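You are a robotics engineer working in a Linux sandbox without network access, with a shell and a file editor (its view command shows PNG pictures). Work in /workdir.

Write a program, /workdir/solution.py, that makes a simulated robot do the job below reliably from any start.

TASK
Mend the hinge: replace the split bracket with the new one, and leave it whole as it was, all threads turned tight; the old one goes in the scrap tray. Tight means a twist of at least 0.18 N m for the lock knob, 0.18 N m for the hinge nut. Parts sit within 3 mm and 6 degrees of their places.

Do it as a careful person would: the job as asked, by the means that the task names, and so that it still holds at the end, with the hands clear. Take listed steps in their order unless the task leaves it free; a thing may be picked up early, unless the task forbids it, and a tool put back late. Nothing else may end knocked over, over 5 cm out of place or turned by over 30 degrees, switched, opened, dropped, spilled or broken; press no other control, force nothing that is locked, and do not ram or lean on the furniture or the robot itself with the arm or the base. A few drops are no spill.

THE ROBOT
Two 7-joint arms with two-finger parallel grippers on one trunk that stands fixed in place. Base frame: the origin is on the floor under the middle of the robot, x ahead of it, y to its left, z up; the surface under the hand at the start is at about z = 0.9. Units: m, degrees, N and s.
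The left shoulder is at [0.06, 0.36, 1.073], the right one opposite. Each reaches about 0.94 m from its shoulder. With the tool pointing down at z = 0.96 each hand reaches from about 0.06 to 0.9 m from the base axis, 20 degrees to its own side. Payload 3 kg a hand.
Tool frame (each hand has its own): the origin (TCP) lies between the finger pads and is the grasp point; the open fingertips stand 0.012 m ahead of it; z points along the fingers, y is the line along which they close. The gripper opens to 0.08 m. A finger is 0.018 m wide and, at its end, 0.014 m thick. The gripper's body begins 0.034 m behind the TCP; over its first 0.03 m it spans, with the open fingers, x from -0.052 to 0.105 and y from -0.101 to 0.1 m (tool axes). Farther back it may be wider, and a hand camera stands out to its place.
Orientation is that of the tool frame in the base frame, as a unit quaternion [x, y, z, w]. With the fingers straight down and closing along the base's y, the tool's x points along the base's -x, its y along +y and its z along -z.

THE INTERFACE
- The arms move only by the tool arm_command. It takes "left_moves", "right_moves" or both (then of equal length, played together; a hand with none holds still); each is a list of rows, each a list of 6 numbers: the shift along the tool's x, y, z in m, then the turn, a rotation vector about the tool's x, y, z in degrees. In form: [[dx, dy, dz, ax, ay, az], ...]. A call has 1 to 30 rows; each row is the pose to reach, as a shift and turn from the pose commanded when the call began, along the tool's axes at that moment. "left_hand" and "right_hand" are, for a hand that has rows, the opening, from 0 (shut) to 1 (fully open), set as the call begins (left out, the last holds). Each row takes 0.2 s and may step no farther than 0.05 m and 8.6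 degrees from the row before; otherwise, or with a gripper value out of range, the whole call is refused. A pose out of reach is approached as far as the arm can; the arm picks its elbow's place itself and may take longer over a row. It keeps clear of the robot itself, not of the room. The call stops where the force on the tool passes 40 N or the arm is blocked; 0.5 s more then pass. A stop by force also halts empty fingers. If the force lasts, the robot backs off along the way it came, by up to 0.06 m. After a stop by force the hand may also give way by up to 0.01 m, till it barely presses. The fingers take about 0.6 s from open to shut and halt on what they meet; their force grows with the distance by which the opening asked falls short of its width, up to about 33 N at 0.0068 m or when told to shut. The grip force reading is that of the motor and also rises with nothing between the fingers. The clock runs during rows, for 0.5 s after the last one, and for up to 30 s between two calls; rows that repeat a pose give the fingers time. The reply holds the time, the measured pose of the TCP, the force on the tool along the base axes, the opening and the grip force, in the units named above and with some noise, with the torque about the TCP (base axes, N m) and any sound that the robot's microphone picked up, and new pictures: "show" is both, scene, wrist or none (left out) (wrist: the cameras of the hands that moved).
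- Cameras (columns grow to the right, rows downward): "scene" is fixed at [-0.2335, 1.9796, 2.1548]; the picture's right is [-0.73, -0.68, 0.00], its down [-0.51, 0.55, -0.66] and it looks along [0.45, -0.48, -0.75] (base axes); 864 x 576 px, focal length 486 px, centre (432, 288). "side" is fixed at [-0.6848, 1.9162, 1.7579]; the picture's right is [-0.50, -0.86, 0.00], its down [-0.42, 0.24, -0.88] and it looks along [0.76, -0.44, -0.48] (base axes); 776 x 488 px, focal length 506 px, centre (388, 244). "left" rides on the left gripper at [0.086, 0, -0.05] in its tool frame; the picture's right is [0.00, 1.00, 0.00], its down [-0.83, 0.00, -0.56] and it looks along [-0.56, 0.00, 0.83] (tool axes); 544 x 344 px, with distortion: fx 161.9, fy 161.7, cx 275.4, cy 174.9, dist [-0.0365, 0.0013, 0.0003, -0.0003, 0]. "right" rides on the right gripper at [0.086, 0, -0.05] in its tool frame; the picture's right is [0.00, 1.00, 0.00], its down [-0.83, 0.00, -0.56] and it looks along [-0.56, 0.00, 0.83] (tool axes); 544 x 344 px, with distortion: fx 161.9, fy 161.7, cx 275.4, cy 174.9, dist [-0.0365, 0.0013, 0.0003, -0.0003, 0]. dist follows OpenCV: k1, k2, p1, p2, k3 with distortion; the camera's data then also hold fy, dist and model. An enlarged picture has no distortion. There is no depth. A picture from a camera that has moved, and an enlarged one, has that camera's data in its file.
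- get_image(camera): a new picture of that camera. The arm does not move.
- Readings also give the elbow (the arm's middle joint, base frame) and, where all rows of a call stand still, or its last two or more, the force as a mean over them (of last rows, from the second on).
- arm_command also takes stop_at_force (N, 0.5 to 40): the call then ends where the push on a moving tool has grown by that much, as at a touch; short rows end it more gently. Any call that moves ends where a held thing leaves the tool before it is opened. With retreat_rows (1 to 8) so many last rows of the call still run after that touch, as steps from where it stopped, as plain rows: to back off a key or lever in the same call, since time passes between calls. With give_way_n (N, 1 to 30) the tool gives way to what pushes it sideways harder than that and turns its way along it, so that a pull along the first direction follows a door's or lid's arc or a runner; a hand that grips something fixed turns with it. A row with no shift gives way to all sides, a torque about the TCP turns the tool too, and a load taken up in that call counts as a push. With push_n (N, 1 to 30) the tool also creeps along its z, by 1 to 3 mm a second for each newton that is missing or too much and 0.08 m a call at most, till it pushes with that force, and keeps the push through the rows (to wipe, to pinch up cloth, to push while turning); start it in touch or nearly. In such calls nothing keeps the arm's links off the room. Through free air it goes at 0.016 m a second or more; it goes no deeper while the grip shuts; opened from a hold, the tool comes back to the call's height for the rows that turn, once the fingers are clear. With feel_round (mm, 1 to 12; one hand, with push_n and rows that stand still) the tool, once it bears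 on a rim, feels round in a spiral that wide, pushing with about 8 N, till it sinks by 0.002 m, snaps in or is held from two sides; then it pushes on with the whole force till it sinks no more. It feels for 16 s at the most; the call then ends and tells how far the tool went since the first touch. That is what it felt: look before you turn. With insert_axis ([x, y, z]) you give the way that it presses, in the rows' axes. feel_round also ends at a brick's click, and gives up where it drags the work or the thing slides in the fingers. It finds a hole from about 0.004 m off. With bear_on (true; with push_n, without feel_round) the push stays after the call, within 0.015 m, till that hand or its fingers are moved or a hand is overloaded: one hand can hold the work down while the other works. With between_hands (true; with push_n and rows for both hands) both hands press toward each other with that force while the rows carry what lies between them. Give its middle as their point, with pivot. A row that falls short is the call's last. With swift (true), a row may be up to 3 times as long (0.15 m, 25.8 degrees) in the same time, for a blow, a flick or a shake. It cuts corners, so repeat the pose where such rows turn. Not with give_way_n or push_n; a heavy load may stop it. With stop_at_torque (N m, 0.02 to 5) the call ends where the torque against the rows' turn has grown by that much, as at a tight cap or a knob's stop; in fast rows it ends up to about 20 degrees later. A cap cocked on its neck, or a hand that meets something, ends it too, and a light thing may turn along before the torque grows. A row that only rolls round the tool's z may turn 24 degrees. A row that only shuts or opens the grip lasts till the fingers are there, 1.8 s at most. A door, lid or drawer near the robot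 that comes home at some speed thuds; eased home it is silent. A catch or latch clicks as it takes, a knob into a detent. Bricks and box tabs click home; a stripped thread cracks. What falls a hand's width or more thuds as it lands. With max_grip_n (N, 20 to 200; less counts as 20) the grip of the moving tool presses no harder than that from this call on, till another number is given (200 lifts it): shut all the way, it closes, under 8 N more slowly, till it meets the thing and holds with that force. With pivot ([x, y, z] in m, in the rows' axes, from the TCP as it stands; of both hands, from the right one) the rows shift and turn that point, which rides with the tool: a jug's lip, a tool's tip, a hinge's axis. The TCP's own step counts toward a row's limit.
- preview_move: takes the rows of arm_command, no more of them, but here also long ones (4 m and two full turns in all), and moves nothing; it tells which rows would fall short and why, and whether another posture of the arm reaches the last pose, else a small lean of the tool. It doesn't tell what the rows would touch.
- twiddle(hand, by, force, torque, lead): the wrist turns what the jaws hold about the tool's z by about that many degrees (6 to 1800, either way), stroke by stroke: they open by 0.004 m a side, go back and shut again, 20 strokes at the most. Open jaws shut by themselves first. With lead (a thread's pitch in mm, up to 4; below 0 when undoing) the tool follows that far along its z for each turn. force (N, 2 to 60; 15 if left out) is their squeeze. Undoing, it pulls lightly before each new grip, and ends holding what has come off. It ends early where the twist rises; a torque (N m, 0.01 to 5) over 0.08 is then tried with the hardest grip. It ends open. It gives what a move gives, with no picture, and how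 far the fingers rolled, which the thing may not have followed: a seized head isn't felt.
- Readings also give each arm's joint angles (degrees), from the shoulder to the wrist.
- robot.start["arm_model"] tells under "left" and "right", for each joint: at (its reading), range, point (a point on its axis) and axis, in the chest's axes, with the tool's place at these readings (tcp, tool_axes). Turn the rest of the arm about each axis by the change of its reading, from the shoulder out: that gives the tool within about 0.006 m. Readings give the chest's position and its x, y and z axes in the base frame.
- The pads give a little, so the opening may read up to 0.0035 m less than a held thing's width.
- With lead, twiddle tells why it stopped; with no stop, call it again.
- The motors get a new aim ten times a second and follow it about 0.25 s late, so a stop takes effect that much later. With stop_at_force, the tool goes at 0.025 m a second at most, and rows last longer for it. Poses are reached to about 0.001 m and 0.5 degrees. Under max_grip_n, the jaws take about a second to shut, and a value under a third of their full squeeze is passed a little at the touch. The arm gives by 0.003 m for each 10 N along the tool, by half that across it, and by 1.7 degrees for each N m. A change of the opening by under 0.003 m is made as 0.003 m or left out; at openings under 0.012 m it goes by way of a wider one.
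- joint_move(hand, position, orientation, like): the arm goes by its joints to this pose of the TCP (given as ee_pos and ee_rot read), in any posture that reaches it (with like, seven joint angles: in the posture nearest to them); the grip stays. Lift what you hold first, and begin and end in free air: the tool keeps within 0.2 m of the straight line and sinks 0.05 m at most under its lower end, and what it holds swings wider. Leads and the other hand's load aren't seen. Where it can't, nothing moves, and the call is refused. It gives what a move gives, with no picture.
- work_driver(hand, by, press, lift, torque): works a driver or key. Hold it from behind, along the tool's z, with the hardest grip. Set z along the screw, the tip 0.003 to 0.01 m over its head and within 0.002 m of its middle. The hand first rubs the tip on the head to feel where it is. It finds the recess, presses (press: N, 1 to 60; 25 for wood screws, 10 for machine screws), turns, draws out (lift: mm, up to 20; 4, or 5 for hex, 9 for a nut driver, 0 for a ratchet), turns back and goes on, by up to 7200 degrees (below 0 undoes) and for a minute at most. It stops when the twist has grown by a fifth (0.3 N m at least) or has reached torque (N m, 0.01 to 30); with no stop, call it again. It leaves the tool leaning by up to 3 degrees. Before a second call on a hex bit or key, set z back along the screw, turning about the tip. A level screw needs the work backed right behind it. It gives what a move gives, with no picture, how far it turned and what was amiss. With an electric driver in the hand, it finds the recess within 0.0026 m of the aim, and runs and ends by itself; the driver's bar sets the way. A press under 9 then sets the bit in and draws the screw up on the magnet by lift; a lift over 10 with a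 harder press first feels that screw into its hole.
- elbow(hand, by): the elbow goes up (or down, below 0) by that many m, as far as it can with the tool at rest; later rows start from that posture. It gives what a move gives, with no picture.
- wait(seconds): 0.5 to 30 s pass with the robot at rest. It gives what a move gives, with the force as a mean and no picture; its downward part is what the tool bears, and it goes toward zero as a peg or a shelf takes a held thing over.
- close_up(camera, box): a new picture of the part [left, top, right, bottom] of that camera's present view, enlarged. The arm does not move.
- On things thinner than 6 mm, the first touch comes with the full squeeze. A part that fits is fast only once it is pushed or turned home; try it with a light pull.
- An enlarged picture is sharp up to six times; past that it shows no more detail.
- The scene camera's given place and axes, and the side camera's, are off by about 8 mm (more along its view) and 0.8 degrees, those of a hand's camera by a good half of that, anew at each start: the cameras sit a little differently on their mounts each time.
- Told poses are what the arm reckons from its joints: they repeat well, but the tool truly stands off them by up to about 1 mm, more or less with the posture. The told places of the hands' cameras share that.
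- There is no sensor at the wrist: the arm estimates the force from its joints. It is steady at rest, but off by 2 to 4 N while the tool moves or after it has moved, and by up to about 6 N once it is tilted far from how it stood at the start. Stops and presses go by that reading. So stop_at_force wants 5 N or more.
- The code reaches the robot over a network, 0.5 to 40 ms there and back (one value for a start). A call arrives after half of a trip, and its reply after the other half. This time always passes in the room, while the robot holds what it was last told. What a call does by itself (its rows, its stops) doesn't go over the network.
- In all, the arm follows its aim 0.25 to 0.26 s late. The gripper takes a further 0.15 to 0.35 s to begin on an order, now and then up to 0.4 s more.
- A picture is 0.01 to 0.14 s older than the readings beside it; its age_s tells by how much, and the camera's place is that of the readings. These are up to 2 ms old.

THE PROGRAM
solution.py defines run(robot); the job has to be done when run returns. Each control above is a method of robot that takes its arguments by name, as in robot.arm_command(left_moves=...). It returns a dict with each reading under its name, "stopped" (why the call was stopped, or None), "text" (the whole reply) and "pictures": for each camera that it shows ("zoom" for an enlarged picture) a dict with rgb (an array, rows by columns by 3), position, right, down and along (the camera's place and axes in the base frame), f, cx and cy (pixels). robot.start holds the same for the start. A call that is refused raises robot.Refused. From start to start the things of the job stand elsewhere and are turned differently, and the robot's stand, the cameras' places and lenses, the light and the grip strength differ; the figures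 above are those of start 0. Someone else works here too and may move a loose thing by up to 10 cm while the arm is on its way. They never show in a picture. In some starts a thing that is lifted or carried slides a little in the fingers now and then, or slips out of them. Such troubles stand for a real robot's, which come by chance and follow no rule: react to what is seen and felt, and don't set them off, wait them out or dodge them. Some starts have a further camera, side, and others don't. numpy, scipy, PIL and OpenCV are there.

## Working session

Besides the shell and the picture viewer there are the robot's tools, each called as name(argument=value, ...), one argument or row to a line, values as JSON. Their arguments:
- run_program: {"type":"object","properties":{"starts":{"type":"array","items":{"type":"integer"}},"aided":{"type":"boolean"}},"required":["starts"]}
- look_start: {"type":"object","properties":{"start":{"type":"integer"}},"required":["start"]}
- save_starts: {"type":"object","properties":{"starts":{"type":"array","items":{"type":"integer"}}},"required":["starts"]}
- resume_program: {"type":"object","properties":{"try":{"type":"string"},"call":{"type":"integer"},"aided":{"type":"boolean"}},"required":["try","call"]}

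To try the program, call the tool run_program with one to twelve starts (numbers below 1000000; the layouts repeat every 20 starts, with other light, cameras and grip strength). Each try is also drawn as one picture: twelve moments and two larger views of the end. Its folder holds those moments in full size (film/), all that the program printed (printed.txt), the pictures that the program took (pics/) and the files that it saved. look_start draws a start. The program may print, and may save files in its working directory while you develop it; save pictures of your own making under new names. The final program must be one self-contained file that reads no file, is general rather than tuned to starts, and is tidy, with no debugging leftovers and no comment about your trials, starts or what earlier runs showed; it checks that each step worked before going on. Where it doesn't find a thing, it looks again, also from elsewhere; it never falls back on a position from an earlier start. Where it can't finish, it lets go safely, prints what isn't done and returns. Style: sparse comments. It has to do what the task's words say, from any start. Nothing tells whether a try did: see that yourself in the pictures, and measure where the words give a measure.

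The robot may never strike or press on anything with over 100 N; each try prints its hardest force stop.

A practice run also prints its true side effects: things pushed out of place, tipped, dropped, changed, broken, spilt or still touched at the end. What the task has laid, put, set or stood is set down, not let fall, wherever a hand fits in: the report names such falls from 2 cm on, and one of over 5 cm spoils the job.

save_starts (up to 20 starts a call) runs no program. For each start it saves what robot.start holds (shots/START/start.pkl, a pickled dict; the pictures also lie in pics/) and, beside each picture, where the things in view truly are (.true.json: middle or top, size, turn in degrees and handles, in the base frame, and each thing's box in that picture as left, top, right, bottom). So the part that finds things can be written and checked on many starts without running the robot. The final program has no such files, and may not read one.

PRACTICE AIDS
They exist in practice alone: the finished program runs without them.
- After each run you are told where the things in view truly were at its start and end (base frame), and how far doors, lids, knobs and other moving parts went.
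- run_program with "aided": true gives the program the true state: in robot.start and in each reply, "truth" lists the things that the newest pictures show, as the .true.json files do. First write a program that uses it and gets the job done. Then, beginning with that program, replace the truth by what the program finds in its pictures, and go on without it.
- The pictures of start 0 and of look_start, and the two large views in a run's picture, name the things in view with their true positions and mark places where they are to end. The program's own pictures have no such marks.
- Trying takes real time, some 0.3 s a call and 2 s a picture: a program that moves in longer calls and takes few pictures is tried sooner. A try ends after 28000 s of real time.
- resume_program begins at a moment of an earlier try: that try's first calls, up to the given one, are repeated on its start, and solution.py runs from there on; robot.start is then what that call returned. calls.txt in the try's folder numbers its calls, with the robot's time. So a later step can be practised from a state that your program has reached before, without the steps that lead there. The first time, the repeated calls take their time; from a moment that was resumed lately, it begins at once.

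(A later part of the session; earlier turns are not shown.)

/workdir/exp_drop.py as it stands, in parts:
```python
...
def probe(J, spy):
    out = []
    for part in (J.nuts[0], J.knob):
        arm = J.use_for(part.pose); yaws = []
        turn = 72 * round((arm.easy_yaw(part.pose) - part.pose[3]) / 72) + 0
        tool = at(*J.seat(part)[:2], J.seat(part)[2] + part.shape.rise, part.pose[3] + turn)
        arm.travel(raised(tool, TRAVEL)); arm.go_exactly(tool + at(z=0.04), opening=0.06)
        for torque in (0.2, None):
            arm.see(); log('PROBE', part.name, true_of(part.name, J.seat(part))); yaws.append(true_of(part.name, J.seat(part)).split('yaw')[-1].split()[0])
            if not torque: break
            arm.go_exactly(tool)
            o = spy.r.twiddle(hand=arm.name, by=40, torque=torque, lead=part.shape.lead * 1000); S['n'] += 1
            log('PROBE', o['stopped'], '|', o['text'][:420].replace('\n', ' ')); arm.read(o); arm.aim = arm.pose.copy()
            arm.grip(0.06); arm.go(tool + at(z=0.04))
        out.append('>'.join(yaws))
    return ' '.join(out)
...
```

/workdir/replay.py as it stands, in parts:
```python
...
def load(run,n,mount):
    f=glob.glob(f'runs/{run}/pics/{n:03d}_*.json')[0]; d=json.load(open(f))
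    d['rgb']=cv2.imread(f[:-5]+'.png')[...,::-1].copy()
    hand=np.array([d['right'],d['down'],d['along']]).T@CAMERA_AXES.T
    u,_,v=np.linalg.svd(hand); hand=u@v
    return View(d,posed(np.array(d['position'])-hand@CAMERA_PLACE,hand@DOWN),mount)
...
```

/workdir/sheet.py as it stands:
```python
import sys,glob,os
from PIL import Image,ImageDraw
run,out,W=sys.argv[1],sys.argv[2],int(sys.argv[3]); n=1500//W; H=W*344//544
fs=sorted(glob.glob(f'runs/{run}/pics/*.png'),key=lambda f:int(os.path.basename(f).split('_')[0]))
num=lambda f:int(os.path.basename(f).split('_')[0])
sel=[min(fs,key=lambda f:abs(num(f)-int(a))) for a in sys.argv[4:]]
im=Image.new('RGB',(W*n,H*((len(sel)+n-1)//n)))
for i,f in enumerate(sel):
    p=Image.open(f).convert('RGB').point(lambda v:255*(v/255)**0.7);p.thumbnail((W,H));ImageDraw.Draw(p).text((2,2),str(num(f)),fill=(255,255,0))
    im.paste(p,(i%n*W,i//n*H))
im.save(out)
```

View /workdir/v/s349.png

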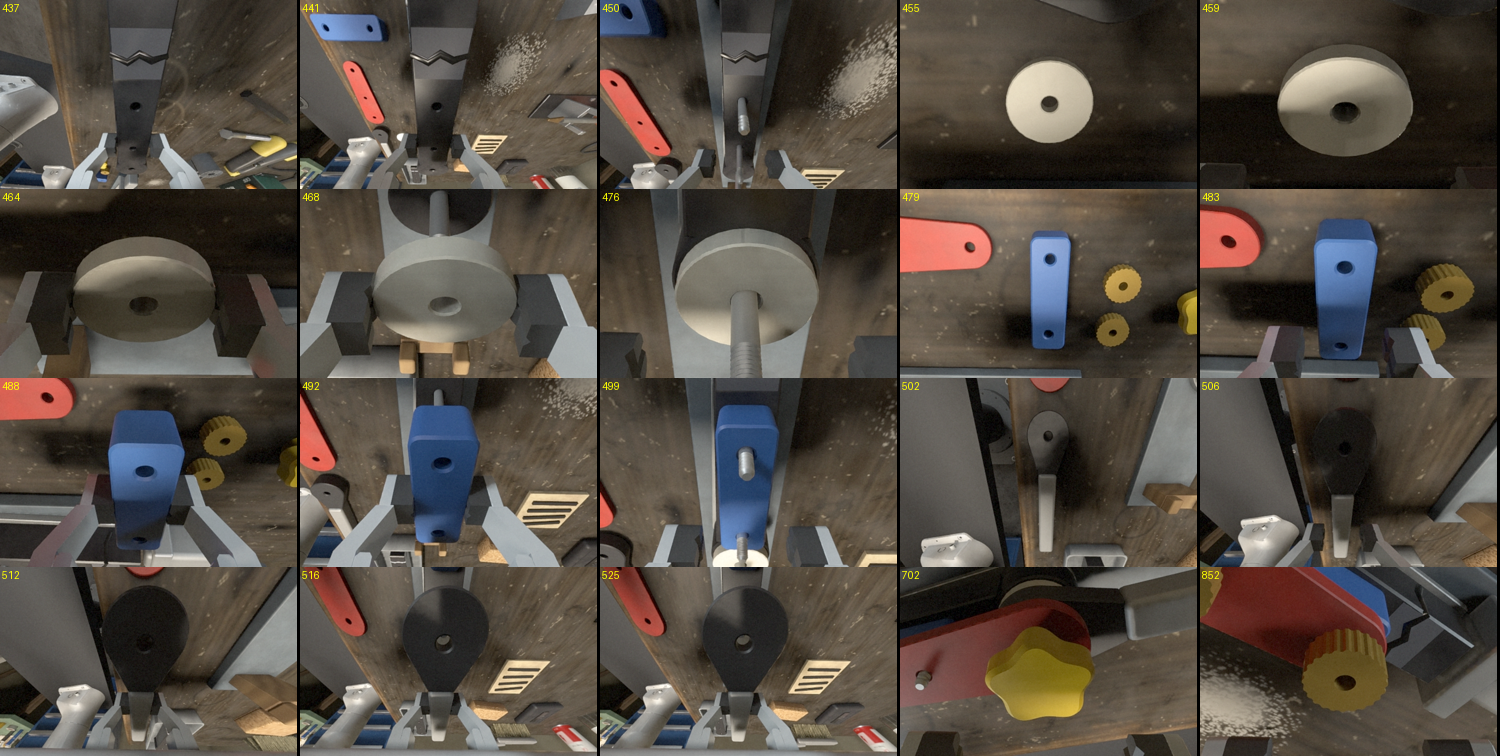

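```bash
cd /workdir && python3 sheet.py 024_start349 v/s349b.png 375 126 132 137 142 370 375 378 384 389 405 408 415 428 432 437 450; grep -n -E "^(BRACKET|SPLIT_BRACKET|BRACKET_LINE)" -A3 src/a_vision.py
```

```text
190:BRACKET_LINE = np.vstack([circle(23.8, 0, 46, 314), [[18, -18.7], [177.2, -14], [177.2, 14], [18, 18.7]]])
191:BRACKET_GRIPS = {0.07: 0.0347, 0.09: 0.0335, 0.05: 0.036, 0.11: 0.0323}
192-HEAD_LINE = np.vstack([[[-41, -11.2]], circle(22.5, 0, -108, 108), [[-41, 11.2]]])
193-
194-NUT = Shape([*walls(circle(12.8), 6, 16, 0), *holes(16, 0, (0, 3.3)), *collar(7, 3.3)], 0, {0: 0.0247}, 0.018,
--
207:SPLIT_BRACKET = Shape([*walls(BRACKET_LINE, 0, 28, 0.7), *holes(28, 0.7, (0, 4.5), (58, 3.5), (116, 3.5))],
208-                      360, BRACKET_GRIPS, 0.0335)
209:BRACKET = Shape([*walls(BRACKET_LINE, 0, 28, 0.7), *holes(28, 0.7, (0, 4.5), (58, 3.7), (116, 3.7)),
210-                 *[edge([[x, -14], [x, 14]], 28, weight=2) for x in (136.8, 160)]], 360, BRACKET_GRIPS, 0.0335)
211-TRAY = Shape([edge(slab(-123.5, 123.5, 48.5, 8), 30)], 180)
212-
```

View /workdir/v/s349b.png

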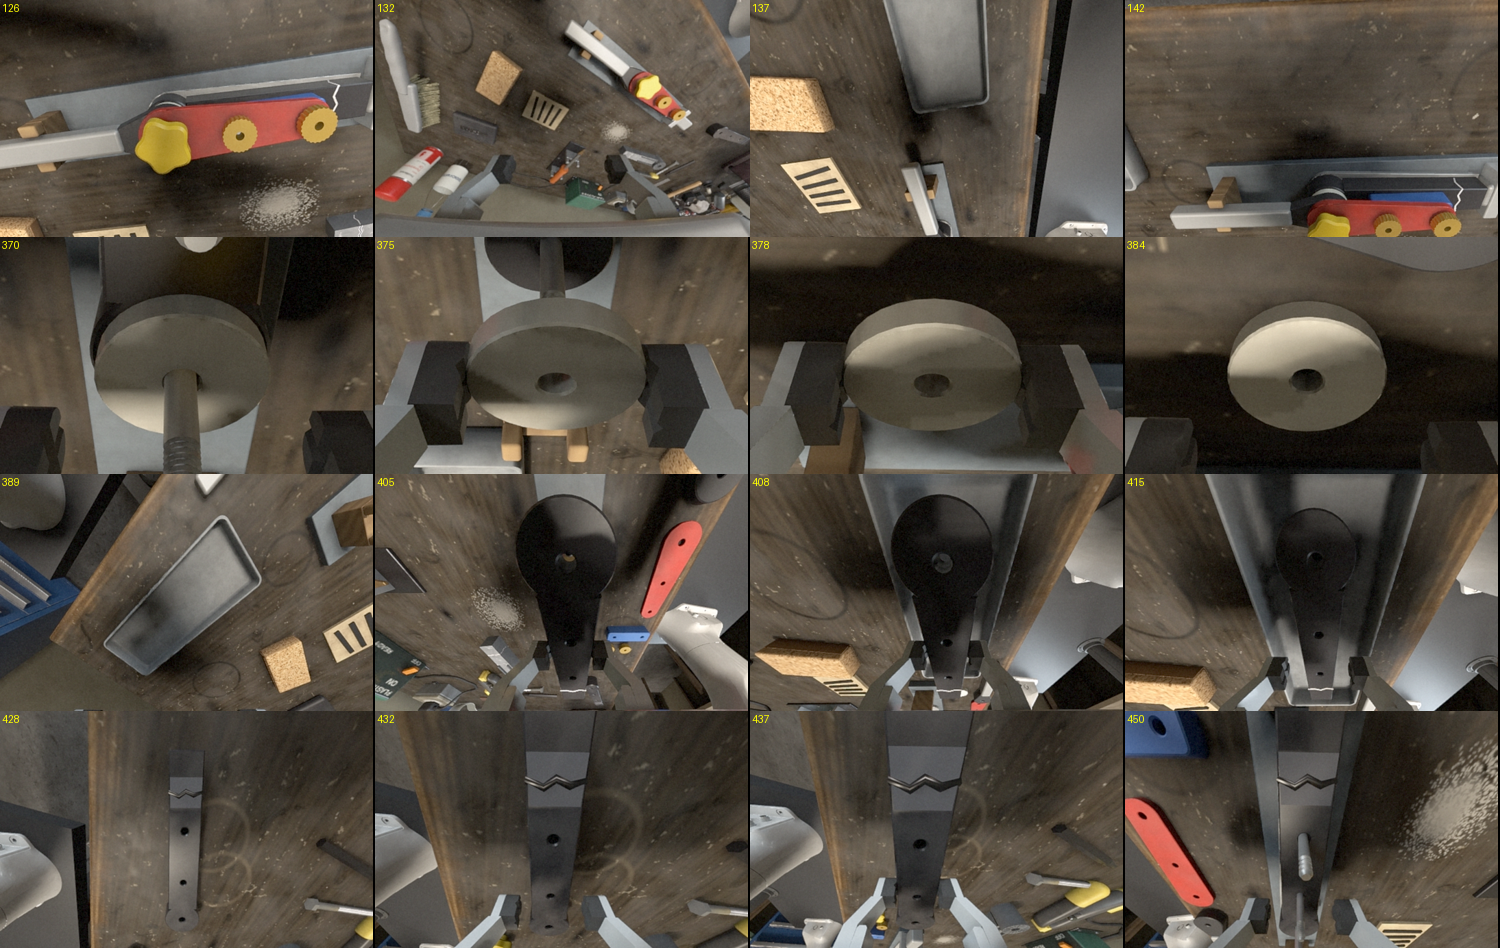

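```bash
cd /workdir && python3 - <<'EOF'
import json,glob,collections
N=collections.defaultdict(set); sz={}
for f in glob.glob('shots/*/pics/*.true.json'):
    s=int(f.split('/')[1])
    for t in json.load(open(f))['things']:
        N[t['name']].add((s,tuple(round(c,2) for c in t.get('centre',t.get('top',[0]))))); sz[t['name']]=t.get('size')
for k,v in sorted(N.items()):
    if 'brack' in k or 'hinge' in k or 'new' in k or 'spare' in k: print(k,len(v),'in',len({a for a,_ in v}),'starts',sz[k])
print(len(N),sorted(N))
EOF
```

```text
bracket 20 in 20 starts [0.202, 0.048, 0.028]
cracked cart bracket 14 in 14 starts [0.202, 0.048, 0.038]
hinge cheek 20 in 20 starts [0.154, 0.046, 0.008]
hinge nut 40 in 20 starts [0.026, 0.026, 0.016]
hinge scrap 19 in 19 starts [0.244, 0.094]
hinge stand 16 in 16 starts [0.4, 0.072, 0.086]
split bracket 20 in 20 starts [0.202, 0.048, 0.028]
18 ['black filler strip', 'bracket', 'burred long bolt', 'centre punch', 'cracked cart bracket', 'friction ring', 'handle arm', 'hinge cheek', 'hinge nut', 'hinge scrap', 'hinge stand', 'lock knob', 'pale plywood board', 'sanding block', 'scrap tray', 'spacer block', 'split bracket', 'spring clamp']
```

```bash
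cd /workdir && cmp solution.py final_v3.py
```

```text
(no output)
```

run_program(
  starts=[350,351,352,353,354,355,356,357,358,359],
)

```text
start 350: the program ran to its end; ended at 975 s after 611 calls; force stops 0; side effects: none; picture: runs/025_start350/film.png
truly, at the start (base frame, m): bracket middle [0.494, 0.295, 0.914], turned 45.0 degrees; spacer block middle [0.555, 0.047, 0.959], turned -90.0 degrees; handle arm middle [0.555, -0.114, 0.963], turned -90.0 degrees; hinge cheek middle [0.555, 0.014, 0.974], turned -90.0 degrees; lock knob middle [0.555, -0.042, 0.99], turned -90.0 degrees; hinge nut middle [0.555, 0.018, 0.986], turned -90.0 degrees; hinge nut middle [0.555, 0.076, 0.986], turned -90.0 degrees; split bracket middle [0.555, 0.037, 0.934], turned -90.0 degrees; hinge scrap top [0.49, -0.39, 0.904], turned -90.0 degrees; cracked cart bracket middle [0.73, 0.251, 0.919], turned -82.0 degrees; burred long bolt middle [0.73, 0.44, 0.906], turned 5.0 degrees; hinge stand middle [0.555, 0.015, 0.943], turned -90.0 degrees; centre punch middle [0.698, 0.5, 0.906], turned -10.0 degrees; scrap tray middle [0.49, -0.39, 0.915], turned -90.0 degrees; sanding block middle [0.72, -0.3, 0.915], turned -10.0 degrees; black filler strip middle [0.75, -0.196, 0.907], turned 9.0 degrees
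truly, at the end (base frame, m): bracket middle [0.554, 0.037, 0.934], turned -90.0 degrees; friction ring middle [0.554, -0.04, 0.952], turned -90.0 degrees; spacer block middle [0.555, 0.047, 0.959], turned -90.0 degrees; handle arm middle [0.554, -0.114, 0.963], turned -90.0 degrees; hinge cheek middle [0.555, 0.014, 0.974], turned -90.0 degrees; lock knob middle [0.556, -0.041, 0.989], turned -20.0 degrees; hinge nut middle [0.555, 0.018, 0.986], turned -6.0 degrees; hinge nut middle [0.555, 0.076, 0.986], turned -21.0 degrees; split bracket middle [0.489, -0.39, 0.918], turned -90.0 degrees; hinge scrap top [0.49, -0.39, 0.904], turned -90.0 degrees; scrap tray middle [0.49, -0.39, 0.915], turned -90.0 degrees; vice jaw middle [0.423, 0.775, 0.977], slid to 0.0 (shut 0.0, open 0.08); vice screw bar middle [0.312, 0.775, 0.952], turned to 0.0 degrees (shut 0.0, open 200.0); centre punch middle [0.698, 0.5, 0.906], turned -10.0 degrees
truly, parts that move: vice jaw slides from 0 (shut) to 80 (open) mm: 0 at the start, 0 to 0 on the way, 0 at the end; vice screw bar turns from 0 (shut) to 200 (open) degrees: 0 at the start, 0 to 0 on the way, 0 at the end
The hinge is mended and the split bracket lies in the scrap tray.

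start 351: the program ran to its end; ended at 1019 s after 615 calls; force stops 1, the hardest at 40 N; side effects: none; picture: runs/025_start351/film.png
truly, at the start (base frame, m): bracket middle [0.478, 0.469, 0.914], turned -135.0 degrees; friction ring middle [0.505, 0.01, 0.952], turned -90.0 degrees; spacer block middle [0.505, 0.097, 0.959], turned -90.0 degrees; handle arm middle [0.505, -0.063, 0.963], turned -90.0 degrees; hinge cheek middle [0.505, 0.064, 0.974], turned -90.0 degrees; lock knob middle [0.505, 0.009, 0.99], turned -90.0 degrees; hinge nut middle [0.505, 0.068, 0.986], turned -90.0 degrees; hinge nut middle [0.505, 0.126, 0.986], turned -90.0 degrees; split bracket middle [0.505, 0.087, 0.934], turned -90.0 degrees; hinge scrap top [0.44, -0.34, 0.904], turned -90.0 degrees; black filler strip middle [0.7, -0.102, 0.907], turned 3.0 degrees; black filler strip middle [0.7, -0.08, 0.907], turned 0.0 degrees; black filler strip middle [0.7, -0.124, 0.907], turned 6.0 degrees; black filler strip middle [0.7, -0.146, 0.907], turned 9.0 degrees; pale plywood board middle [0.7, -0.113, 0.903], turned -90.0 degrees; sanding block middle [0.67, -0.25, 0.915], turned -10.0 degrees
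truly, at the end (base frame, m): bracket middle [0.505, 0.087, 0.934], turned -90.0 degrees; friction ring middle [0.504, 0.01, 0.952], turned -90.0 degrees; spacer block middle [0.505, 0.097, 0.959], turned -90.0 degrees; handle arm middle [0.505, -0.063, 0.963], turned -90.0 degrees; hinge cheek middle [0.504, 0.063, 0.974], turned -90.0 degrees; lock knob middle [0.506, 0.011, 0.989], turned 24.0 degrees; hinge nut middle [0.505, 0.068, 0.986], turned 107.0 degrees; hinge nut middle [0.505, 0.126, 0.986], turned 144.0 degrees; split bracket middle [0.442, -0.342, 0.918], turned -90.0 degrees; hinge scrap top [0.44, -0.34, 0.904], turned -90.0 degrees; scrap tray middle [0.44, -0.34, 0.915], turned -90.0 degrees; vice jaw middle [0.373, 0.825, 0.977], slid to 0.0 (shut 0.0, open 0.08); vice screw bar middle [0.262, 0.825, 0.952], turned to 0.0 degrees (shut 0.0, open 200.0); centre punch middle [0.648, 0.55, 0.906], turned -10.0 degrees; burred long bolt middle [0.68, 0.49, 0.906], turned 5.0 degrees
truly, parts that move: vice jaw slides from 0 (shut) to 80 (open) mm: 0 at the start, 0 to 0 on the way, 0 at the end; vice screw bar turns from 0 (shut) to 200 (open) degrees: 0 at the start, 0 to 0 on the way, 0 at the end
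Mishap: out of reach.
The hinge is mended and the split bracket lies in the scrap tray.

start 352: the program ran to its end; ended at 1090 s after 661 calls; force stops 0; side effects: none; picture: runs/025_start352/film.png
truly, at the start (base frame, m): bracket middle [0.57, 0.475, 0.914], turned 96.0 degrees; spacer block middle [0.605, 0.147, 0.959], turned -90.0 degrees; handle arm middle [0.605, -0.014, 0.963], turned -90.0 degrees; hinge cheek middle [0.605, 0.114, 0.974], turned -90.0 degrees; lock knob middle [0.605, 0.058, 0.99], turned -90.0 degrees; hinge nut middle [0.605, 0.118, 0.986], turned -90.0 degrees; hinge nut middle [0.605, 0.176, 0.986], turned -90.0 degrees; split bracket middle [0.605, 0.137, 0.934], turned -90.0 degrees; hinge scrap top [0.54, -0.29, 0.904], turned -90.0 degrees; scrap tray middle [0.54, -0.29, 0.915], turned -90.0 degrees; hinge stand middle [0.605, 0.115, 0.943], turned -90.0 degrees; cracked cart bracket middle [0.78, 0.351, 0.919], turned -82.0 degrees; sanding block middle [0.77, -0.2, 0.915], turned -10.0 degrees; black filler strip middle [0.8, -0.074, 0.907], turned 6.0 degrees; black filler strip middle [0.8, -0.096, 0.907], turned 9.0 degrees; black filler strip middle [0.8, -0.052, 0.907], turned 3.0 degrees
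truly, at the end (base frame, m): bracket middle [0.605, 0.137, 0.934], turned -90.0 degrees; friction ring middle [0.605, 0.059, 0.952], turned -90.0 degrees; spacer block middle [0.605, 0.147, 0.959], turned -90.0 degrees; handle arm middle [0.606, -0.014, 0.963], turned -90.0 degrees; hinge cheek middle [0.606, 0.113, 0.974], turned -90.0 degrees; lock knob middle [0.606, 0.06, 0.989], turned -2.0 degrees; hinge nut middle [0.605, 0.118, 0.986], turned 112.0 degrees; hinge nut middle [0.605, 0.176, 0.986], turned 154.0 degrees; split bracket middle [0.542, -0.292, 0.918], turned -89.0 degrees; hinge scrap top [0.54, -0.29, 0.904], turned -90.0 degrees; scrap tray middle [0.54, -0.29, 0.915], turned -90.0 degrees; vice screw bar middle [0.362, 0.875, 0.952], turned to 0.0 degrees (shut 0.0, open 200.0); vice jaw middle [0.473, 0.875, 0.977], slid to 0.0 (shut 0.0, open 0.08)
truly, parts that move: vice screw bar turns from 0 (shut) to 200 (open) degrees: 0 at the start, 0 to 0 on the way, 0 at the end; vice jaw slides from 0 (shut) to 80 (open) mm: 0 at the start, 0 to 0 on the way, 0 at the end
Mishap: the handle arm slipped out of the fingers.
The hinge is mended and the split bracket lies in the scrap tray.

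start 353: the program ran to its end; ended at 1272 s after 783 calls; force stops 0; side effects: none; picture: runs/025_start353/film.png
truly, at the start (base frame, m): bracket middle [0.596, 0.352, 0.914], turned -66.0 degrees; friction ring middle [0.655, -0.04, 0.952], turned -90.0 degrees; spacer block middle [0.655, 0.047, 0.959], turned -90.0 degrees; handle arm middle [0.655, -0.113, 0.963], turned -90.0 degrees; hinge cheek middle [0.655, 0.014, 0.974], turned -90.0 degrees; lock knob middle [0.655, -0.041, 0.99], turned -90.0 degrees; hinge nut middle [0.655, 0.018, 0.986], turned -90.0 degrees; hinge nut middle [0.655, 0.076, 0.986], turned -90.0 degrees; split bracket middle [0.655, 0.037, 0.934], turned -90.0 degrees; hinge scrap top [0.59, -0.39, 0.904], turned -90.0 degrees; hinge stand middle [0.655, 0.015, 0.943], turned -90.0 degrees; scrap tray middle [0.59, -0.39, 0.915], turned -90.0 degrees
truly, at the end (base frame, m): bracket middle [0.655, 0.037, 0.934], turned -90.0 degrees; friction ring middle [0.654, -0.04, 0.952], turned -90.0 degrees; spacer block middle [0.655, 0.048, 0.959], turned -90.0 degrees; handle arm middle [0.654, -0.113, 0.963], turned -90.0 degrees; hinge cheek middle [0.654, 0.014, 0.974], turned -90.0 degrees; lock knob middle [0.655, -0.039, 0.989], turned 61.0 degrees; hinge nut middle [0.655, 0.018, 0.986], turned 32.0 degrees; hinge nut middle [0.655, 0.076, 0.986], turned 156.0 degrees; split bracket middle [0.592, -0.391, 0.918], turned -90.0 degrees; hinge scrap top [0.59, -0.39, 0.904], turned -90.0 degrees; vice screw bar middle [0.412, 0.775, 0.952], turned to 0.0 degrees (shut 0.0, open 200.0); vice jaw middle [0.523, 0.775, 0.977], slid to 0.0 (shut 0.0, open 0.08); scrap tray middle [0.59, -0.39, 0.915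], turned -90.0 degrees
truly, parts that move: vice screw bar turns from 0 (shut) to 200 (open) degrees: 0 at the start, 0 to 0 on the way, 0 at the end; vice jaw slides from 0 (shut) to 80 (open) mm: 0 at the start, 0 to 0 on the way, 0 at the end
Mishap: the lock knob slipped out of the fingers.
Mishap: the inner hinge nut isn't where it was.
Mishap: the inner hinge nut slipped out of the fingers.
The hinge is mended and the split bracket lies in the scrap tray.

start 354: the program ran to its end; ended at 1143 s after 684 calls; force stops 0; side effects: none; picture: runs/025_start354/film.png
truly, at the start (base frame, m): bracket middle [0.569, 0.469, 0.914], turned 61.0 degrees; friction ring middle [0.655, 0.06, 0.952], turned -90.0 degrees; spacer block middle [0.655, 0.147, 0.959], turned -90.0 degrees; handle arm middle [0.655, -0.013, 0.963], turned -90.0 degrees; hinge cheek middle [0.655, 0.114, 0.974], turned -90.0 degrees; lock knob middle [0.655, 0.059, 0.99], turned -90.0 degrees; hinge nut middle [0.655, 0.118, 0.986], turned -90.0 degrees; hinge nut middle [0.655, 0.176, 0.986], turned -90.0 degrees; split bracket middle [0.655, 0.137, 0.934], turned -90.0 degrees; hinge scrap top [0.59, -0.29, 0.904], turned -90.0 degrees; hinge stand middle [0.655, 0.115, 0.943], turned -90.0 degrees; scrap tray middle [0.59, -0.29, 0.915], turned -90.0 degrees
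truly, at the end (base frame, m): bracket middle [0.655, 0.137, 0.934], turned -90.0 degrees; friction ring middle [0.655, 0.06, 0.952], turned -155.0 degrees; spacer block middle [0.655, 0.147, 0.959], turned -90.0 degrees; handle arm middle [0.656, -0.013, 0.963], turned -90.0 degrees; hinge cheek middle [0.655, 0.114, 0.974], turned -90.0 degrees; lock knob middle [0.656, 0.06, 0.989], turned -1.0 degrees; hinge nut middle [0.655, 0.118, 0.986], turned 96.0 degrees; hinge nut middle [0.655, 0.176, 0.986], turned 157.0 degrees; split bracket middle [0.592, -0.291, 0.918], turned -90.0 degrees; hinge scrap top [0.59, -0.29, 0.904], turned -90.0 degrees; vice screw bar middle [0.412, 0.875, 0.952], turned to 0.0 degrees (shut 0.0, open 200.0); scrap tray middle [0.59, -0.29, 0.915], turned -90.0 degrees; vice jaw middle [0.523, 0.875, 0.977], slid to 0.0 (shut 0.0, open 0.08)
truly, parts that move: vice screw bar turns from 0 (shut) to 200 (open) degrees: 0 at the start, 0 to 0 on the way, 0 at the end; vice jaw slides from 0 (shut) to 80 (open) mm: 0 at the start, 0 to 0 on the way, 0 at the end
Mishap: the friction ring slipped out of the fingers.
Mishap: the friction ring slipped out of the fingers.
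The hinge is mended and the split bracket lies in the scrap tray.

start 355: the program ran to its end; ended at 987 s after 598 calls; force stops 0; side effects: none; picture: runs/025_start355/film.png
truly, at the start (base frame, m): bracket middle [0.57, 0.301, 0.914], turned 40.0 degrees; friction ring middle [0.655, -0.09, 0.952], turned -90.0 degrees; spacer block middle [0.655, -0.003, 0.959], turned -90.0 degrees; handle arm middle [0.655, -0.164, 0.963], turned -90.0 degrees; hinge cheek middle [0.655, -0.036, 0.974], turned -90.0 degrees; lock knob middle [0.655, -0.092, 0.99], turned -90.0 degrees; hinge nut middle [0.655, -0.032, 0.986], turned -90.0 degrees; hinge nut middle [0.655, 0.026, 0.986], turned -90.0 degrees; split bracket middle [0.655, -0.013, 0.934], turned -90.0 degrees; hinge scrap top [0.59, -0.44, 0.904], turned -90.0 degrees; scrap tray middle [0.59, -0.44, 0.915], turned -90.0 degrees; sanding block middle [0.82, -0.35, 0.915], turned -10.0 degrees; hinge stand middle [0.655, -0.035, 0.943], turned -90.0 degrees; black filler strip middle [0.85, -0.246, 0.907], turned 9.0 degrees; black filler strip middle [0.85, -0.224, 0.907], turned 6.0 degrees; black filler strip middle [0.85, -0.202, 0.907], turned 3.0 degrees
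truly, at the end (base frame, m): bracket middle [0.655, -0.013, 0.934], turned -90.0 degrees; friction ring middle [0.656, -0.09, 0.952], turned -89.0 degrees; spacer block middle [0.656, -0.003, 0.959], turned -90.0 degrees; handle arm middle [0.655, -0.164, 0.963], turned -90.0 degrees; hinge cheek middle [0.656, -0.036, 0.974], turned -90.0 degrees; lock knob middle [0.656, -0.091, 0.989], turned -36.0 degrees; hinge nut middle [0.655, -0.032, 0.986], turned 45.0 degrees; hinge nut middle [0.655, 0.026, 0.986], turned -23.0 degrees; split bracket middle [0.591, -0.441, 0.918], turned -90.0 degrees; hinge scrap top [0.59, -0.44, 0.904], turned -90.0 degrees; vice screw bar middle [0.412, 0.725, 0.952], turned to 0.0 degrees (shut 0.0, open 200.0); vice jaw middle [0.523, 0.725, 0.977], slid to 0.0 (shut 0.0, open 0.08); scrap tray middle [0.59, -0.44, 0.915], turned -90.0 degrees
truly, parts that move: vice screw bar turns from 0 (shut) to 200 (open) degrees: 0 at the start, 0 to 0 on the way, 0 at the end; vice jaw slides from 0 (shut) to 80 (open) mm: 0 at the start, 0 to 0 on the way, 0 at the end
The hinge is mended and the split bracket lies in the scrap tray.

start 356: the program ran to its end; ended at 1067 s after 646 calls; force stops 0; side effects: none; picture: runs/025_start356/film.png
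truly, at the start (base frame, m): bracket middle [0.342, 0.447, 0.914], turned -77.0 degrees; spacer block middle [0.455, 0.147, 0.959], turned -90.0 degrees; handle arm middle [0.455, -0.014, 0.963], turned -90.0 degrees; hinge cheek middle [0.455, 0.114, 0.974], turned -90.0 degrees; lock knob middle [0.455, 0.058, 0.99], turned -90.0 degrees; hinge nut middle [0.455, 0.118, 0.986], turned -90.0 degrees; hinge nut middle [0.455, 0.176, 0.986], turned -90.0 degrees; split bracket middle [0.455, 0.137, 0.934], turned -90.0 degrees; hinge scrap top [0.39, -0.29, 0.904], turned -90.0 degrees; black filler strip middle [0.65, -0.052, 0.907], turned 3.0 degrees; black filler strip middle [0.65, -0.074, 0.907], turned 6.0 degrees; black filler strip middle [0.65, -0.03, 0.907], turned 0.0 degrees; black filler strip middle [0.65, -0.096, 0.907], turned 9.0 degrees; pale plywood board middle [0.65, -0.063, 0.903], turned -90.0 degrees; sanding block middle [0.62, -0.2, 0.915], turned -10.0 degrees; cracked cart bracket middle [0.63, 0.351, 0.919], turned -82.0 degrees
truly, at the end (base frame, m): bracket middle [0.455, 0.137, 0.934], turned -90.0 degrees; friction ring middle [0.455, 0.06, 0.952], turned -90.0 degrees; spacer block middle [0.455, 0.147, 0.959], turned -89.0 degrees; handle arm middle [0.455, -0.013, 0.963], turned -90.0 degrees; hinge cheek middle [0.455, 0.114, 0.974], turned -90.0 degrees; lock knob middle [0.454, 0.06, 0.989], turned -162.0 degrees; hinge nut middle [0.455, 0.118, 0.986], turned 108.0 degrees; hinge nut middle [0.455, 0.176, 0.986], turned 150.0 degrees; split bracket middle [0.39, -0.291, 0.918], turned -91.0 degrees; hinge scrap top [0.39, -0.29, 0.904], turned -90.0 degrees; scrap tray middle [0.39, -0.29, 0.915], turned -90.0 degrees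; centre punch middle [0.598, 0.6, 0.906], turned -10.0 degrees; burred long bolt middle [0.63, 0.54, 0.906], turned 5.0 degrees; cracked cart bracket middle [0.63, 0.351, 0.919], turned -82.0 degrees; vice jaw middle [0.323, 0.875, 0.977], slid to 0.0 (shut 0.0, open 0.08)
truly, parts that move: vice jaw slides from 0 (shut) to 80 (open) mm: 0 at the start, 0 to 0 on the way, 0 at the end; welder switch turns from -25 (shut) to 25 (open) degrees: -25 at the start, -25 to -25 on the way, -25 at the end
The hinge is mended and the split bracket lies in the scrap tray.

start 357: the program ran to its end; ended at 1050 s after 619 calls; force stops 0; side effects: none; picture: runs/025_start357/film.png
truly, at the start (base frame, m): bracket middle [0.5, 0.429, 0.914], turned 65.0 degrees; spacer block middle [0.605, 0.097, 0.959], turned -90.0 degrees; handle arm middle [0.605, -0.064, 0.963], turned -90.0 degrees; hinge cheek middle [0.605, 0.064, 0.974], turned -90.0 degrees; lock knob middle [0.605, 0.008, 0.99], turned -90.0 degrees; hinge nut middle [0.605, 0.068, 0.986], turned -90.0 degrees; hinge nut middle [0.605, 0.126, 0.986], turned -90.0 degrees; split bracket middle [0.605, 0.087, 0.934], turned -90.0 degrees; hinge scrap top [0.54, -0.34, 0.904], turned -90.0 degrees; sanding block middle [0.77, -0.25, 0.915], turned -10.0 degrees; scrap tray middle [0.54, -0.34, 0.915], turned -90.0 degrees; black filler strip middle [0.8, -0.146, 0.907], turned 9.0 degrees; black filler strip middle [0.8, -0.124, 0.907], turned 6.0 degrees; black filler strip middle [0.8, -0.102, 0.907], turned 3.0 degrees; hinge stand middle [0.605, 0.065, 0.943], turned -90.0 degrees; pale plywood board middle [0.8, -0.113, 0.903], turned -90.0 degrees
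truly, at the end (base frame, m): bracket middle [0.605, 0.087, 0.934], turned -90.0 degrees; friction ring middle [0.604, 0.01, 0.952], turned -89.0 degrees; spacer block middle [0.604, 0.097, 0.959], turned -90.0 degrees; handle arm middle [0.604, -0.064, 0.963], turned -90.0 degrees; hinge cheek middle [0.604, 0.064, 0.974], turned -90.0 degrees; lock knob middle [0.606, 0.01, 0.989], turned -3.0 degrees; hinge nut middle [0.605, 0.068, 0.986], turned 9.0 degrees; hinge nut middle [0.605, 0.126, 0.986], turned 148.0 degrees; split bracket middle [0.541, -0.341, 0.918], turned -90.0 degrees; hinge scrap top [0.54, -0.34, 0.904], turned -90.0 degrees; scrap tray middle [0.54, -0.34, 0.915], turned -90.0 degrees; vice screw bar middle [0.362, 0.825, 0.952], turned to 0.0 degrees (shut 0.0, open 200.0); vice jaw middle [0.473, 0.825, 0.977], slid to 0.0 (shut 0.0, open 0.08)
truly, parts that move: vice screw bar turns from 0 (shut) to 200 (open) degrees: 0 at the start, 0 to 0 on the way, 0 at the end; vice jaw slides from 0 (shut) to 80 (open) mm: 0 at the start, 0 to 0 on the way, 0 at the end
Mishap: the new bracket isn't where it was.
The hinge is mended and the split bracket lies in the scrap tray.

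start 358: the program ran to its end; ended at 992 s after 612 calls; force stops 0; side effects: none; picture: runs/025_start358/film.png
truly, at the start (base frame, m): bracket middle [0.535, 0.223, 0.914], turned -80.0 degrees; spacer block middle [0.655, 0.047, 0.959], turned -90.0 degrees; handle arm middle [0.655, -0.114, 0.963], turned -90.0 degrees; hinge cheek middle [0.655, 0.014, 0.974], turned -90.0 degrees; lock knob middle [0.655, -0.042, 0.99], turned -90.0 degrees; hinge nut middle [0.655, 0.018, 0.986], turned -90.0 degrees; hinge nut middle [0.655, 0.076, 0.986], turned -90.0 degrees; split bracket middle [0.655, 0.037, 0.934], turned -90.0 degrees; hinge scrap top [0.59, -0.39, 0.904], turned -90.0 degrees; sanding block middle [0.82, -0.3, 0.915], turned -10.0 degrees; scrap tray middle [0.59, -0.39, 0.915], turned -90.0 degrees; black filler strip middle [0.85, -0.196, 0.907], turned 9.0 degrees; black filler strip middle [0.85, -0.174, 0.907], turned 6.0 degrees; black filler strip middle [0.85, -0.152, 0.907], turned 3.0 degrees; pale plywood board middle [0.85, -0.163, 0.903], turned -90.0 degrees; black filler strip middle [0.85, -0.13, 0.907], turned 0.0 degrees
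truly, at the end (base frame, m): bracket middle [0.655, 0.038, 0.934], turned -90.0 degrees; friction ring middle [0.655, -0.04, 0.952], turned -90.0 degrees; spacer block middle [0.655, 0.046, 0.959], turned -90.0 degrees; handle arm middle [0.655, -0.114, 0.963], turned -90.0 degrees; hinge cheek middle [0.655, 0.013, 0.974], turned -90.0 degrees; lock knob middle [0.656, -0.04, 0.989], turned 20.0 degrees; hinge nut middle [0.655, 0.018, 0.986], turned -68.0 degrees; hinge nut middle [0.655, 0.076, 0.986], turned 154.0 degrees; split bracket middle [0.592, -0.392, 0.918], turned -90.0 degrees; hinge scrap top [0.59, -0.39, 0.904], turned -90.0 degrees; vice screw bar middle [0.412, 0.775, 0.952], turned to 0.0 degrees (shut 0.0, open 200.0); vice jaw middle [0.523, 0.775, 0.977], slid to 0.0 (shut 0.0, open 0.08); scrap tray middle [0.59, -0.39, 0.915], turned -90.0 degrees
truly, parts that move: vice screw bar turns from 0 (shut) to 200 (open) degrees: 0 at the start, 0 to 0 on the way, 0 at the end; vice jaw slides from 0 (shut) to 80 (open) mm: 0 at the start, 0 to 0 on the way, 0 at the end; welder switch turns from -25 (shut) to 25 (open) degrees: -25 at the start, -25 to -25 on the way, -25 at the end
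The hinge is mended and the split bracket lies in the scrap tray.

start 359: the program ran to its end; ended at 1057 s after 639 calls; force stops 0; side effects: none; picture: runs/025_start359/film.png
truly, at the start (base frame, m): bracket middle [0.424, 0.411, 0.914], turned 84.0 degrees; spacer block middle [0.555, 0.097, 0.959], turned -90.0 degrees; handle arm middle [0.555, -0.064, 0.963], turned -90.0 degrees; hinge cheek middle [0.555, 0.064, 0.974], turned -90.0 degrees; lock knob middle [0.555, 0.008, 0.99], turned -90.0 degrees; hinge nut middle [0.555, 0.068, 0.986], turned -90.0 degrees; hinge nut middle [0.555, 0.126, 0.986], turned -90.0 degrees; split bracket middle [0.555, 0.087, 0.934], turned -90.0 degrees; hinge scrap top [0.49, -0.34, 0.904], turned -90.0 degrees; scrap tray middle [0.49, -0.34, 0.915], turned -90.0 degrees; sanding block middle [0.72, -0.25, 0.915], turned -10.0 degrees; hinge stand middle [0.555, 0.065, 0.943], turned -90.0 degrees; black filler strip middle [0.75, -0.146, 0.907], turned 9.0 degrees; black filler strip middle [0.75, -0.124, 0.907], turned 6.0 degrees; black filler strip middle [0.75, -0.102, 0.907], turned 3.0 degrees; pale plywood board middle [0.75, -0.113, 0.903], turned -90.0 degrees
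truly, at the end (base frame, m): bracket middle [0.555, 0.087, 0.934], turned -90.0 degrees; friction ring middle [0.556, 0.01, 0.952], turned -90.0 degrees; spacer block middle [0.555, 0.097, 0.959], turned -90.0 degrees; handle arm middle [0.555, -0.064, 0.963], turned -90.0 degrees; hinge cheek middle [0.555, 0.065, 0.974], turned -90.0 degrees; lock knob middle [0.555, 0.009, 0.989], turned -83.0 degrees; hinge nut middle [0.555, 0.068, 0.986], turned 13.0 degrees; hinge nut middle [0.555, 0.126, 0.986], turned -179.0 degrees; split bracket middle [0.491, -0.34, 0.918], turned -90.0 degrees; hinge scrap top [0.49, -0.34, 0.904], turned -90.0 degrees; scrap tray middle [0.49, -0.34, 0.915], turned -90.0 degrees; vice jaw middle [0.423, 0.825, 0.977], slid to 0.0 (shut 0.0, open 0.08); vice screw bar middle [0.312, 0.825, 0.952], turned to 0.0 degrees (shut 0.0, open 200.0); centre punch middle [0.698, 0.55, 0.906], turned -10.0 degrees
truly, parts that move: vice jaw slides from 0 (shut) to 80 (open) mm: 0 at the start, 0 to 0 on the way, 0 at the end; vice screw bar turns from 0 (shut) to 200 (open) degrees: 0 at the start, 0 to 0 on the way, 0 at the end
Mishap: out of reach.
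Mishap: the outer hinge nut isn't where it was.
The hinge is mended and the split bracket lies in the scrap tray.
```

```bash
cd /workdir; awk '{print $4}' runs/025_start351/calls.txt | sort | uniq -c; grep -n -v -E "arm_command$|close_up$|get_image$" runs/025_start351/calls.txt runs/022_start331/calls.txt | head; cat runs/022_start331/printed.txt; cat dev.py | head -70
```

```text
    501 arm_command
    113 close_up
      1 joint_move
runs/025_start351/calls.txt:239:239 426.8 s joint_move
The hinge is mended and the split bracket lies in the scrap tray.


# ---- development logging ----
import pickle, time, traceback
np.set_printoptions(precision=4, suppress=True, linewidth=220)
_L, _D = open('log.txt', 'w'), open('data.pkl', 'wb')
S = dict(n=0, t=0, truth=[], step='', ev=[], out=[])
def log(*a): print(*a, file=_L, flush=True)
def P(p): return 'None' if p is None else '[%.4f %.4f %.4f | %.1f %.1f %.1f]' % tuple(p)
def true_of(name, pose):
    n = {'new bracket': 'bracket'}.get(name, name.replace('inner ', '').replace('outer ', ''))
    c = [t for t in S['truth'] if t['name'] == n and 'centre' in t]
    if not c or pose is None: return ''
    t = min(c, key=lambda t: np.linalg.norm(np.array(t['centre'][:2]) - pose[:2]))
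    return ' TRUE %s yaw %s tilt %s' % (t['centre'], t['yaw'], t.get('tilt'))
class Spy:
    def __init__(s, r): s.r, s.start, s.Refused = r, r.start, r.Refused
    def arm_command(s, **kw):
        n = 'left' if 'left_moves' in kw else 'right'
        S['n'] += 1
        o = s.r.arm_command(**kw); S['t'] = o['time_s']
        rows = kw.pop(n + '_moves')
        p = posed(o[n + '_ee_pos'], Rotation.from_quat(o[n + '_ee_rot']).as_matrix() @ DOWN)
        snd = [l for l in o['text'].split('\n') if 'sound' in l.lower() or 'heard' in l.lower()]
        log('  #%d %.0fs %s %dr' % (S['n'], S['t'], n[0], len(rows)), np.round(np.array(rows[-1]) * [1e3, 1e3, 1e3, 1, 1, 1], 1).tolist(),
            {k.replace('stop_at_', '').replace(n + '_', ''): round(v, 2) for k, v in kw.items()} or '', '->', P(p), 'w%.1f' % (1000 * o[n + '_grip_width']),
            'F', np.round(o[n + '_force'], 0).tolist(), 'M%.2f' % o[n + '_moment'][2], 'J%d,%d,%d' % tuple(o[n + '_joint angles'][0:5:2]), (o['stopped'] or '')[:60], *snd)
        return o
    def joint_move(s, **kw):
        S['n'] += 1; S['ev'].append('#%d jm' % S['n'])
        try: o = s.r.joint_move(**kw)
        except s.Refused as e: log('  #%d JOINT refused' % S['n'], e); raise
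        log('  #%d JOINT' % S['n'], kw['hand'], o[kw['hand'] + '_joint angles'], o['stopped']); return o
    def pic(s, o):
        S['n'] += 1; S['truth'] = o.get('truth', []); S['o'] = o
        if S.setdefault('keys', 0) < 1: S['keys'] = 1; log('keys', list(o))
        return o
    def get_image(s, **kw): return s.pic(s.r.get_image(**kw))
    def close_up(s, **kw): return s.pic(s.r.close_up(**kw))
def hook(cls, name, after, before=None):
    f = getattr(cls, name)
    def g(self, *a, **k):
        if before: before(self, *a, **k)
        o = f(self, *a, **k)
        if after: after(self, o, *a, **k)
        return o
    setattr(cls, name, g)
def _see(arm, v, *a):
    d = dict(v.picture); d['rgb'] = cv2.imencode('.png', d['rgb'])[1]
    pickle.dump(dict(tag='%d' % S['n'], n=S['n'], arm=arm.name, pic=d, truth=S['truth'], tool=v.tool, mount=arm.mount, hinge=arm.hinge,
                     hold=arm.hold, load=arm.load and arm.load.name, step=S['step']), _D); _D.flush()
    log('  #%d picture' % S['n'])
hook(Arm, 'see', _see)
_ff, _fr = fit_flat, fit_free
def fit_flat(*a, **k):
    o = _ff(*a, **k); S['score'] = o[0]; S['fit'] = o[1]; return o
def fit_free(*a, **k):
    o = _fr(*a, **k); S['score'] = o[0][0]; S['fit'] = o[0][1]; return o
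def mid(part, p): return None if p is None else then(p, part.shape.middle + at(z=part.shape.height / 2))
hook(Job, 'sight', lambda j, o, part, *a: log('SIGHT', part.name, '%.2f' % S['score'], 'LOST' * (o is None), P(S['fit']), 'was', P(part.pose), 'mid', mid(part, S['fit'])[:3], true_of(part.name, S['fit'])))
_sv = Job.survey
def _survey(j, part, g, *a):
    k = 0
    for o in _sv(j, part, g, *a):
        k += 1; log('EXAMINE', part.name, 'ok', P(o), 'guess', P(g), 'mid', mid(part, o)[:3], true_of(part.name, o)); yield o
    if not k: log('EXAMINE', part.name, '%.2f-' % S['score'], 'guess', P(g), true_of(part.name, g))
Job.survey = _survey
hook(Job, 'tumbled_fits', lambda j, o, *a: log('ANY %.2f' % max(x[0] for x in o), P(max(o, key=lambda x: x[0])[1]), 'flat %.2f' % S['score']))
hook(Arm, 'check_hold', lambda a, o: log('HOLD', a.load.name, o, '%.2f' % S['score'], P(a.hold), 'was', P(S['hold']), 'mid', mid(a.load, a.load_pose())[:3], true_of(a.load.name, a.load_pose())), lambda a: S.update(hold=a.hold))
hook(Job, 'calibrate', lambda j, o, a, h: log('CAL', a.name, o, a.mount, P(a.hinge)))
```

```bash
cd /workdir && sed -i 's/for part in (J.nuts\[0\], J.knob):/for part in (*J.nuts, J.knob):/' exp_drop.py && (cat devsol.py exp_drop.py; echo "SEED=11; WHEN=(); STOP='none'; GUESSES=30; CHANCE=0; PROBE=True") > solution.py && python3 -c "import solution"
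```

```text
(no output)
```

run_program(
  starts=[351,331],
  aided=true,
)

```text
start 351: the program ran to its end; ended at 1044 s after 621 calls; force stops 0; side effects: none; picture: runs/026_start351/film.png
truly, at the start (base frame, m): bracket middle [0.478, 0.469, 0.914], turned -135.0 degrees; friction ring middle [0.505, 0.01, 0.952], turned -90.0 degrees; spacer block middle [0.505, 0.097, 0.959], turned -90.0 degrees; handle arm middle [0.505, -0.063, 0.963], turned -90.0 degrees; hinge cheek middle [0.505, 0.064, 0.974], turned -90.0 degrees; lock knob middle [0.505, 0.009, 0.99], turned -90.0 degrees; hinge nut middle [0.505, 0.068, 0.986], turned -90.0 degrees; hinge nut middle [0.505, 0.126, 0.986], turned -90.0 degrees; split bracket middle [0.505, 0.087, 0.934], turned -90.0 degrees; hinge scrap top [0.44, -0.34, 0.904], turned -90.0 degrees; black filler strip middle [0.7, -0.102, 0.907], turned 3.0 degrees; black filler strip middle [0.7, -0.08, 0.907], turned 0.0 degrees; black filler strip middle [0.7, -0.124, 0.907], turned 6.0 degrees; black filler strip middle [0.7, -0.146, 0.907], turned 9.0 degrees; pale plywood board middle [0.7, -0.113, 0.903], turned -90.0 degrees; sanding block middle [0.67, -0.25, 0.915], turned -10.0 degrees
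truly, at the end (base frame, m): bracket middle [0.505, 0.087, 0.934], turned -90.0 degrees; friction ring middle [0.506, 0.01, 0.952], turned -89.0 degrees; spacer block middle [0.506, 0.097, 0.959], turned -89.0 degrees; handle arm middle [0.506, -0.064, 0.963], turned -90.0 degrees; hinge cheek middle [0.505, 0.064, 0.974], turned -90.0 degrees; lock knob middle [0.506, 0.011, 0.989], turned 24.0 degrees; hinge nut middle [0.505, 0.068, 0.986], turned 119.0 degrees; hinge nut middle [0.505, 0.126, 0.986], turned 156.0 degrees; split bracket middle [0.442, -0.342, 0.918], turned -90.0 degrees; hinge scrap top [0.44, -0.34, 0.904], turned -90.0 degrees; scrap tray middle [0.44, -0.34, 0.915], turned -90.0 degrees; vice jaw middle [0.373, 0.825, 0.977], slid to 0.0 (shut 0.0, open 0.08); vice screw bar middle [0.262, 0.825, 0.952], turned to 0.0 degrees (shut 0.0, open 200.0); centre punch middle [0.648, 0.55, 0.906], turned -10.0 degrees; burred long bolt middle [0.68, 0.49, 0.906], turned 5.0 degrees
truly, parts that move: vice jaw slides from 0 (shut) to 80 (open) mm: 0 at the start, 0 to 0 on the way, 0 at the end; vice screw bar turns from 0 (shut) to 200 (open) degrees: 0 at the start, 0 to 0 on the way, 0 at the end
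t 1044 119.0>119.0 156.0>156.0 24.0>24.0

start 331: the program ran to its end; ended at 1027 s after 623 calls; force stops 0; side effects: none; picture: runs/026_start331/film.png
truly, at the start (base frame, m): bracket middle [0.478, 0.469, 0.914], turned -135.0 degrees; spacer block middle [0.505, 0.097, 0.959], turned -90.0 degrees; handle arm middle [0.505, -0.063, 0.963], turned -90.0 degrees; hinge cheek middle [0.505, 0.064, 0.974], turned -90.0 degrees; lock knob middle [0.505, 0.009, 0.99], turned -90.0 degrees; hinge nut middle [0.505, 0.068, 0.986], turned -90.0 degrees; hinge nut middle [0.505, 0.126, 0.986], turned -90.0 degrees; split bracket middle [0.505, 0.087, 0.934], turned -90.0 degrees; hinge scrap top [0.44, -0.34, 0.904], turned -90.0 degrees; hinge stand middle [0.505, 0.065, 0.943], turned -90.0 degrees; cracked cart bracket middle [0.68, 0.301, 0.919], turned -82.0 degrees; scrap tray middle [0.44, -0.34, 0.915], turned -90.0 degrees; sanding block middle [0.67, -0.25, 0.915], turned -10.0 degrees; black filler strip middle [0.7, -0.124, 0.907], turned 6.0 degrees; black filler strip middle [0.7, -0.102, 0.907], turned 3.0 degrees; black filler strip middle [0.7, -0.146, 0.907], turned 9.0 degrees
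truly, at the end (base frame, m): bracket middle [0.505, 0.086, 0.934], turned -90.0 degrees; friction ring middle [0.505, 0.01, 0.952], turned -90.0 degrees; spacer block middle [0.505, 0.097, 0.959], turned -90.0 degrees; handle arm middle [0.505, -0.064, 0.963], turned -90.0 degrees; hinge cheek middle [0.505, 0.064, 0.974], turned -90.0 degrees; lock knob middle [0.506, 0.011, 0.989], turned 23.0 degrees; hinge nut middle [0.505, 0.068, 0.986], turned 121.0 degrees; hinge nut middle [0.505, 0.126, 0.986], turned 152.0 degrees; split bracket middle [0.442, -0.341, 0.918], turned -90.0 degrees; hinge scrap top [0.44, -0.34, 0.904], turned -90.0 degrees; scrap tray middle [0.44, -0.34, 0.915], turned -90.0 degrees; vice jaw middle [0.373, 0.825, 0.977], slid to 0.0 (shut 0.0, open 0.08); vice screw bar middle [0.262, 0.825, 0.952], turned to 0.0 degrees (shut 0.0, open 200.0); centre punch middle [0.648, 0.55, 0.906], turned -10.0 degrees; burred long bolt middle [0.68, 0.49, 0.906], turned 5.0 degrees
truly, parts that move: vice jaw slides from 0 (shut) to 80 (open) mm: 0 at the start, 0 to 0 on the way, 0 at the end; vice screw bar turns from 0 (shut) to 200 (open) degrees: 0 at the start, 0 to 0 on the way, 0 at the end
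t 1027 121.0>121.0 152.0>152.0 23.0>23.0
```

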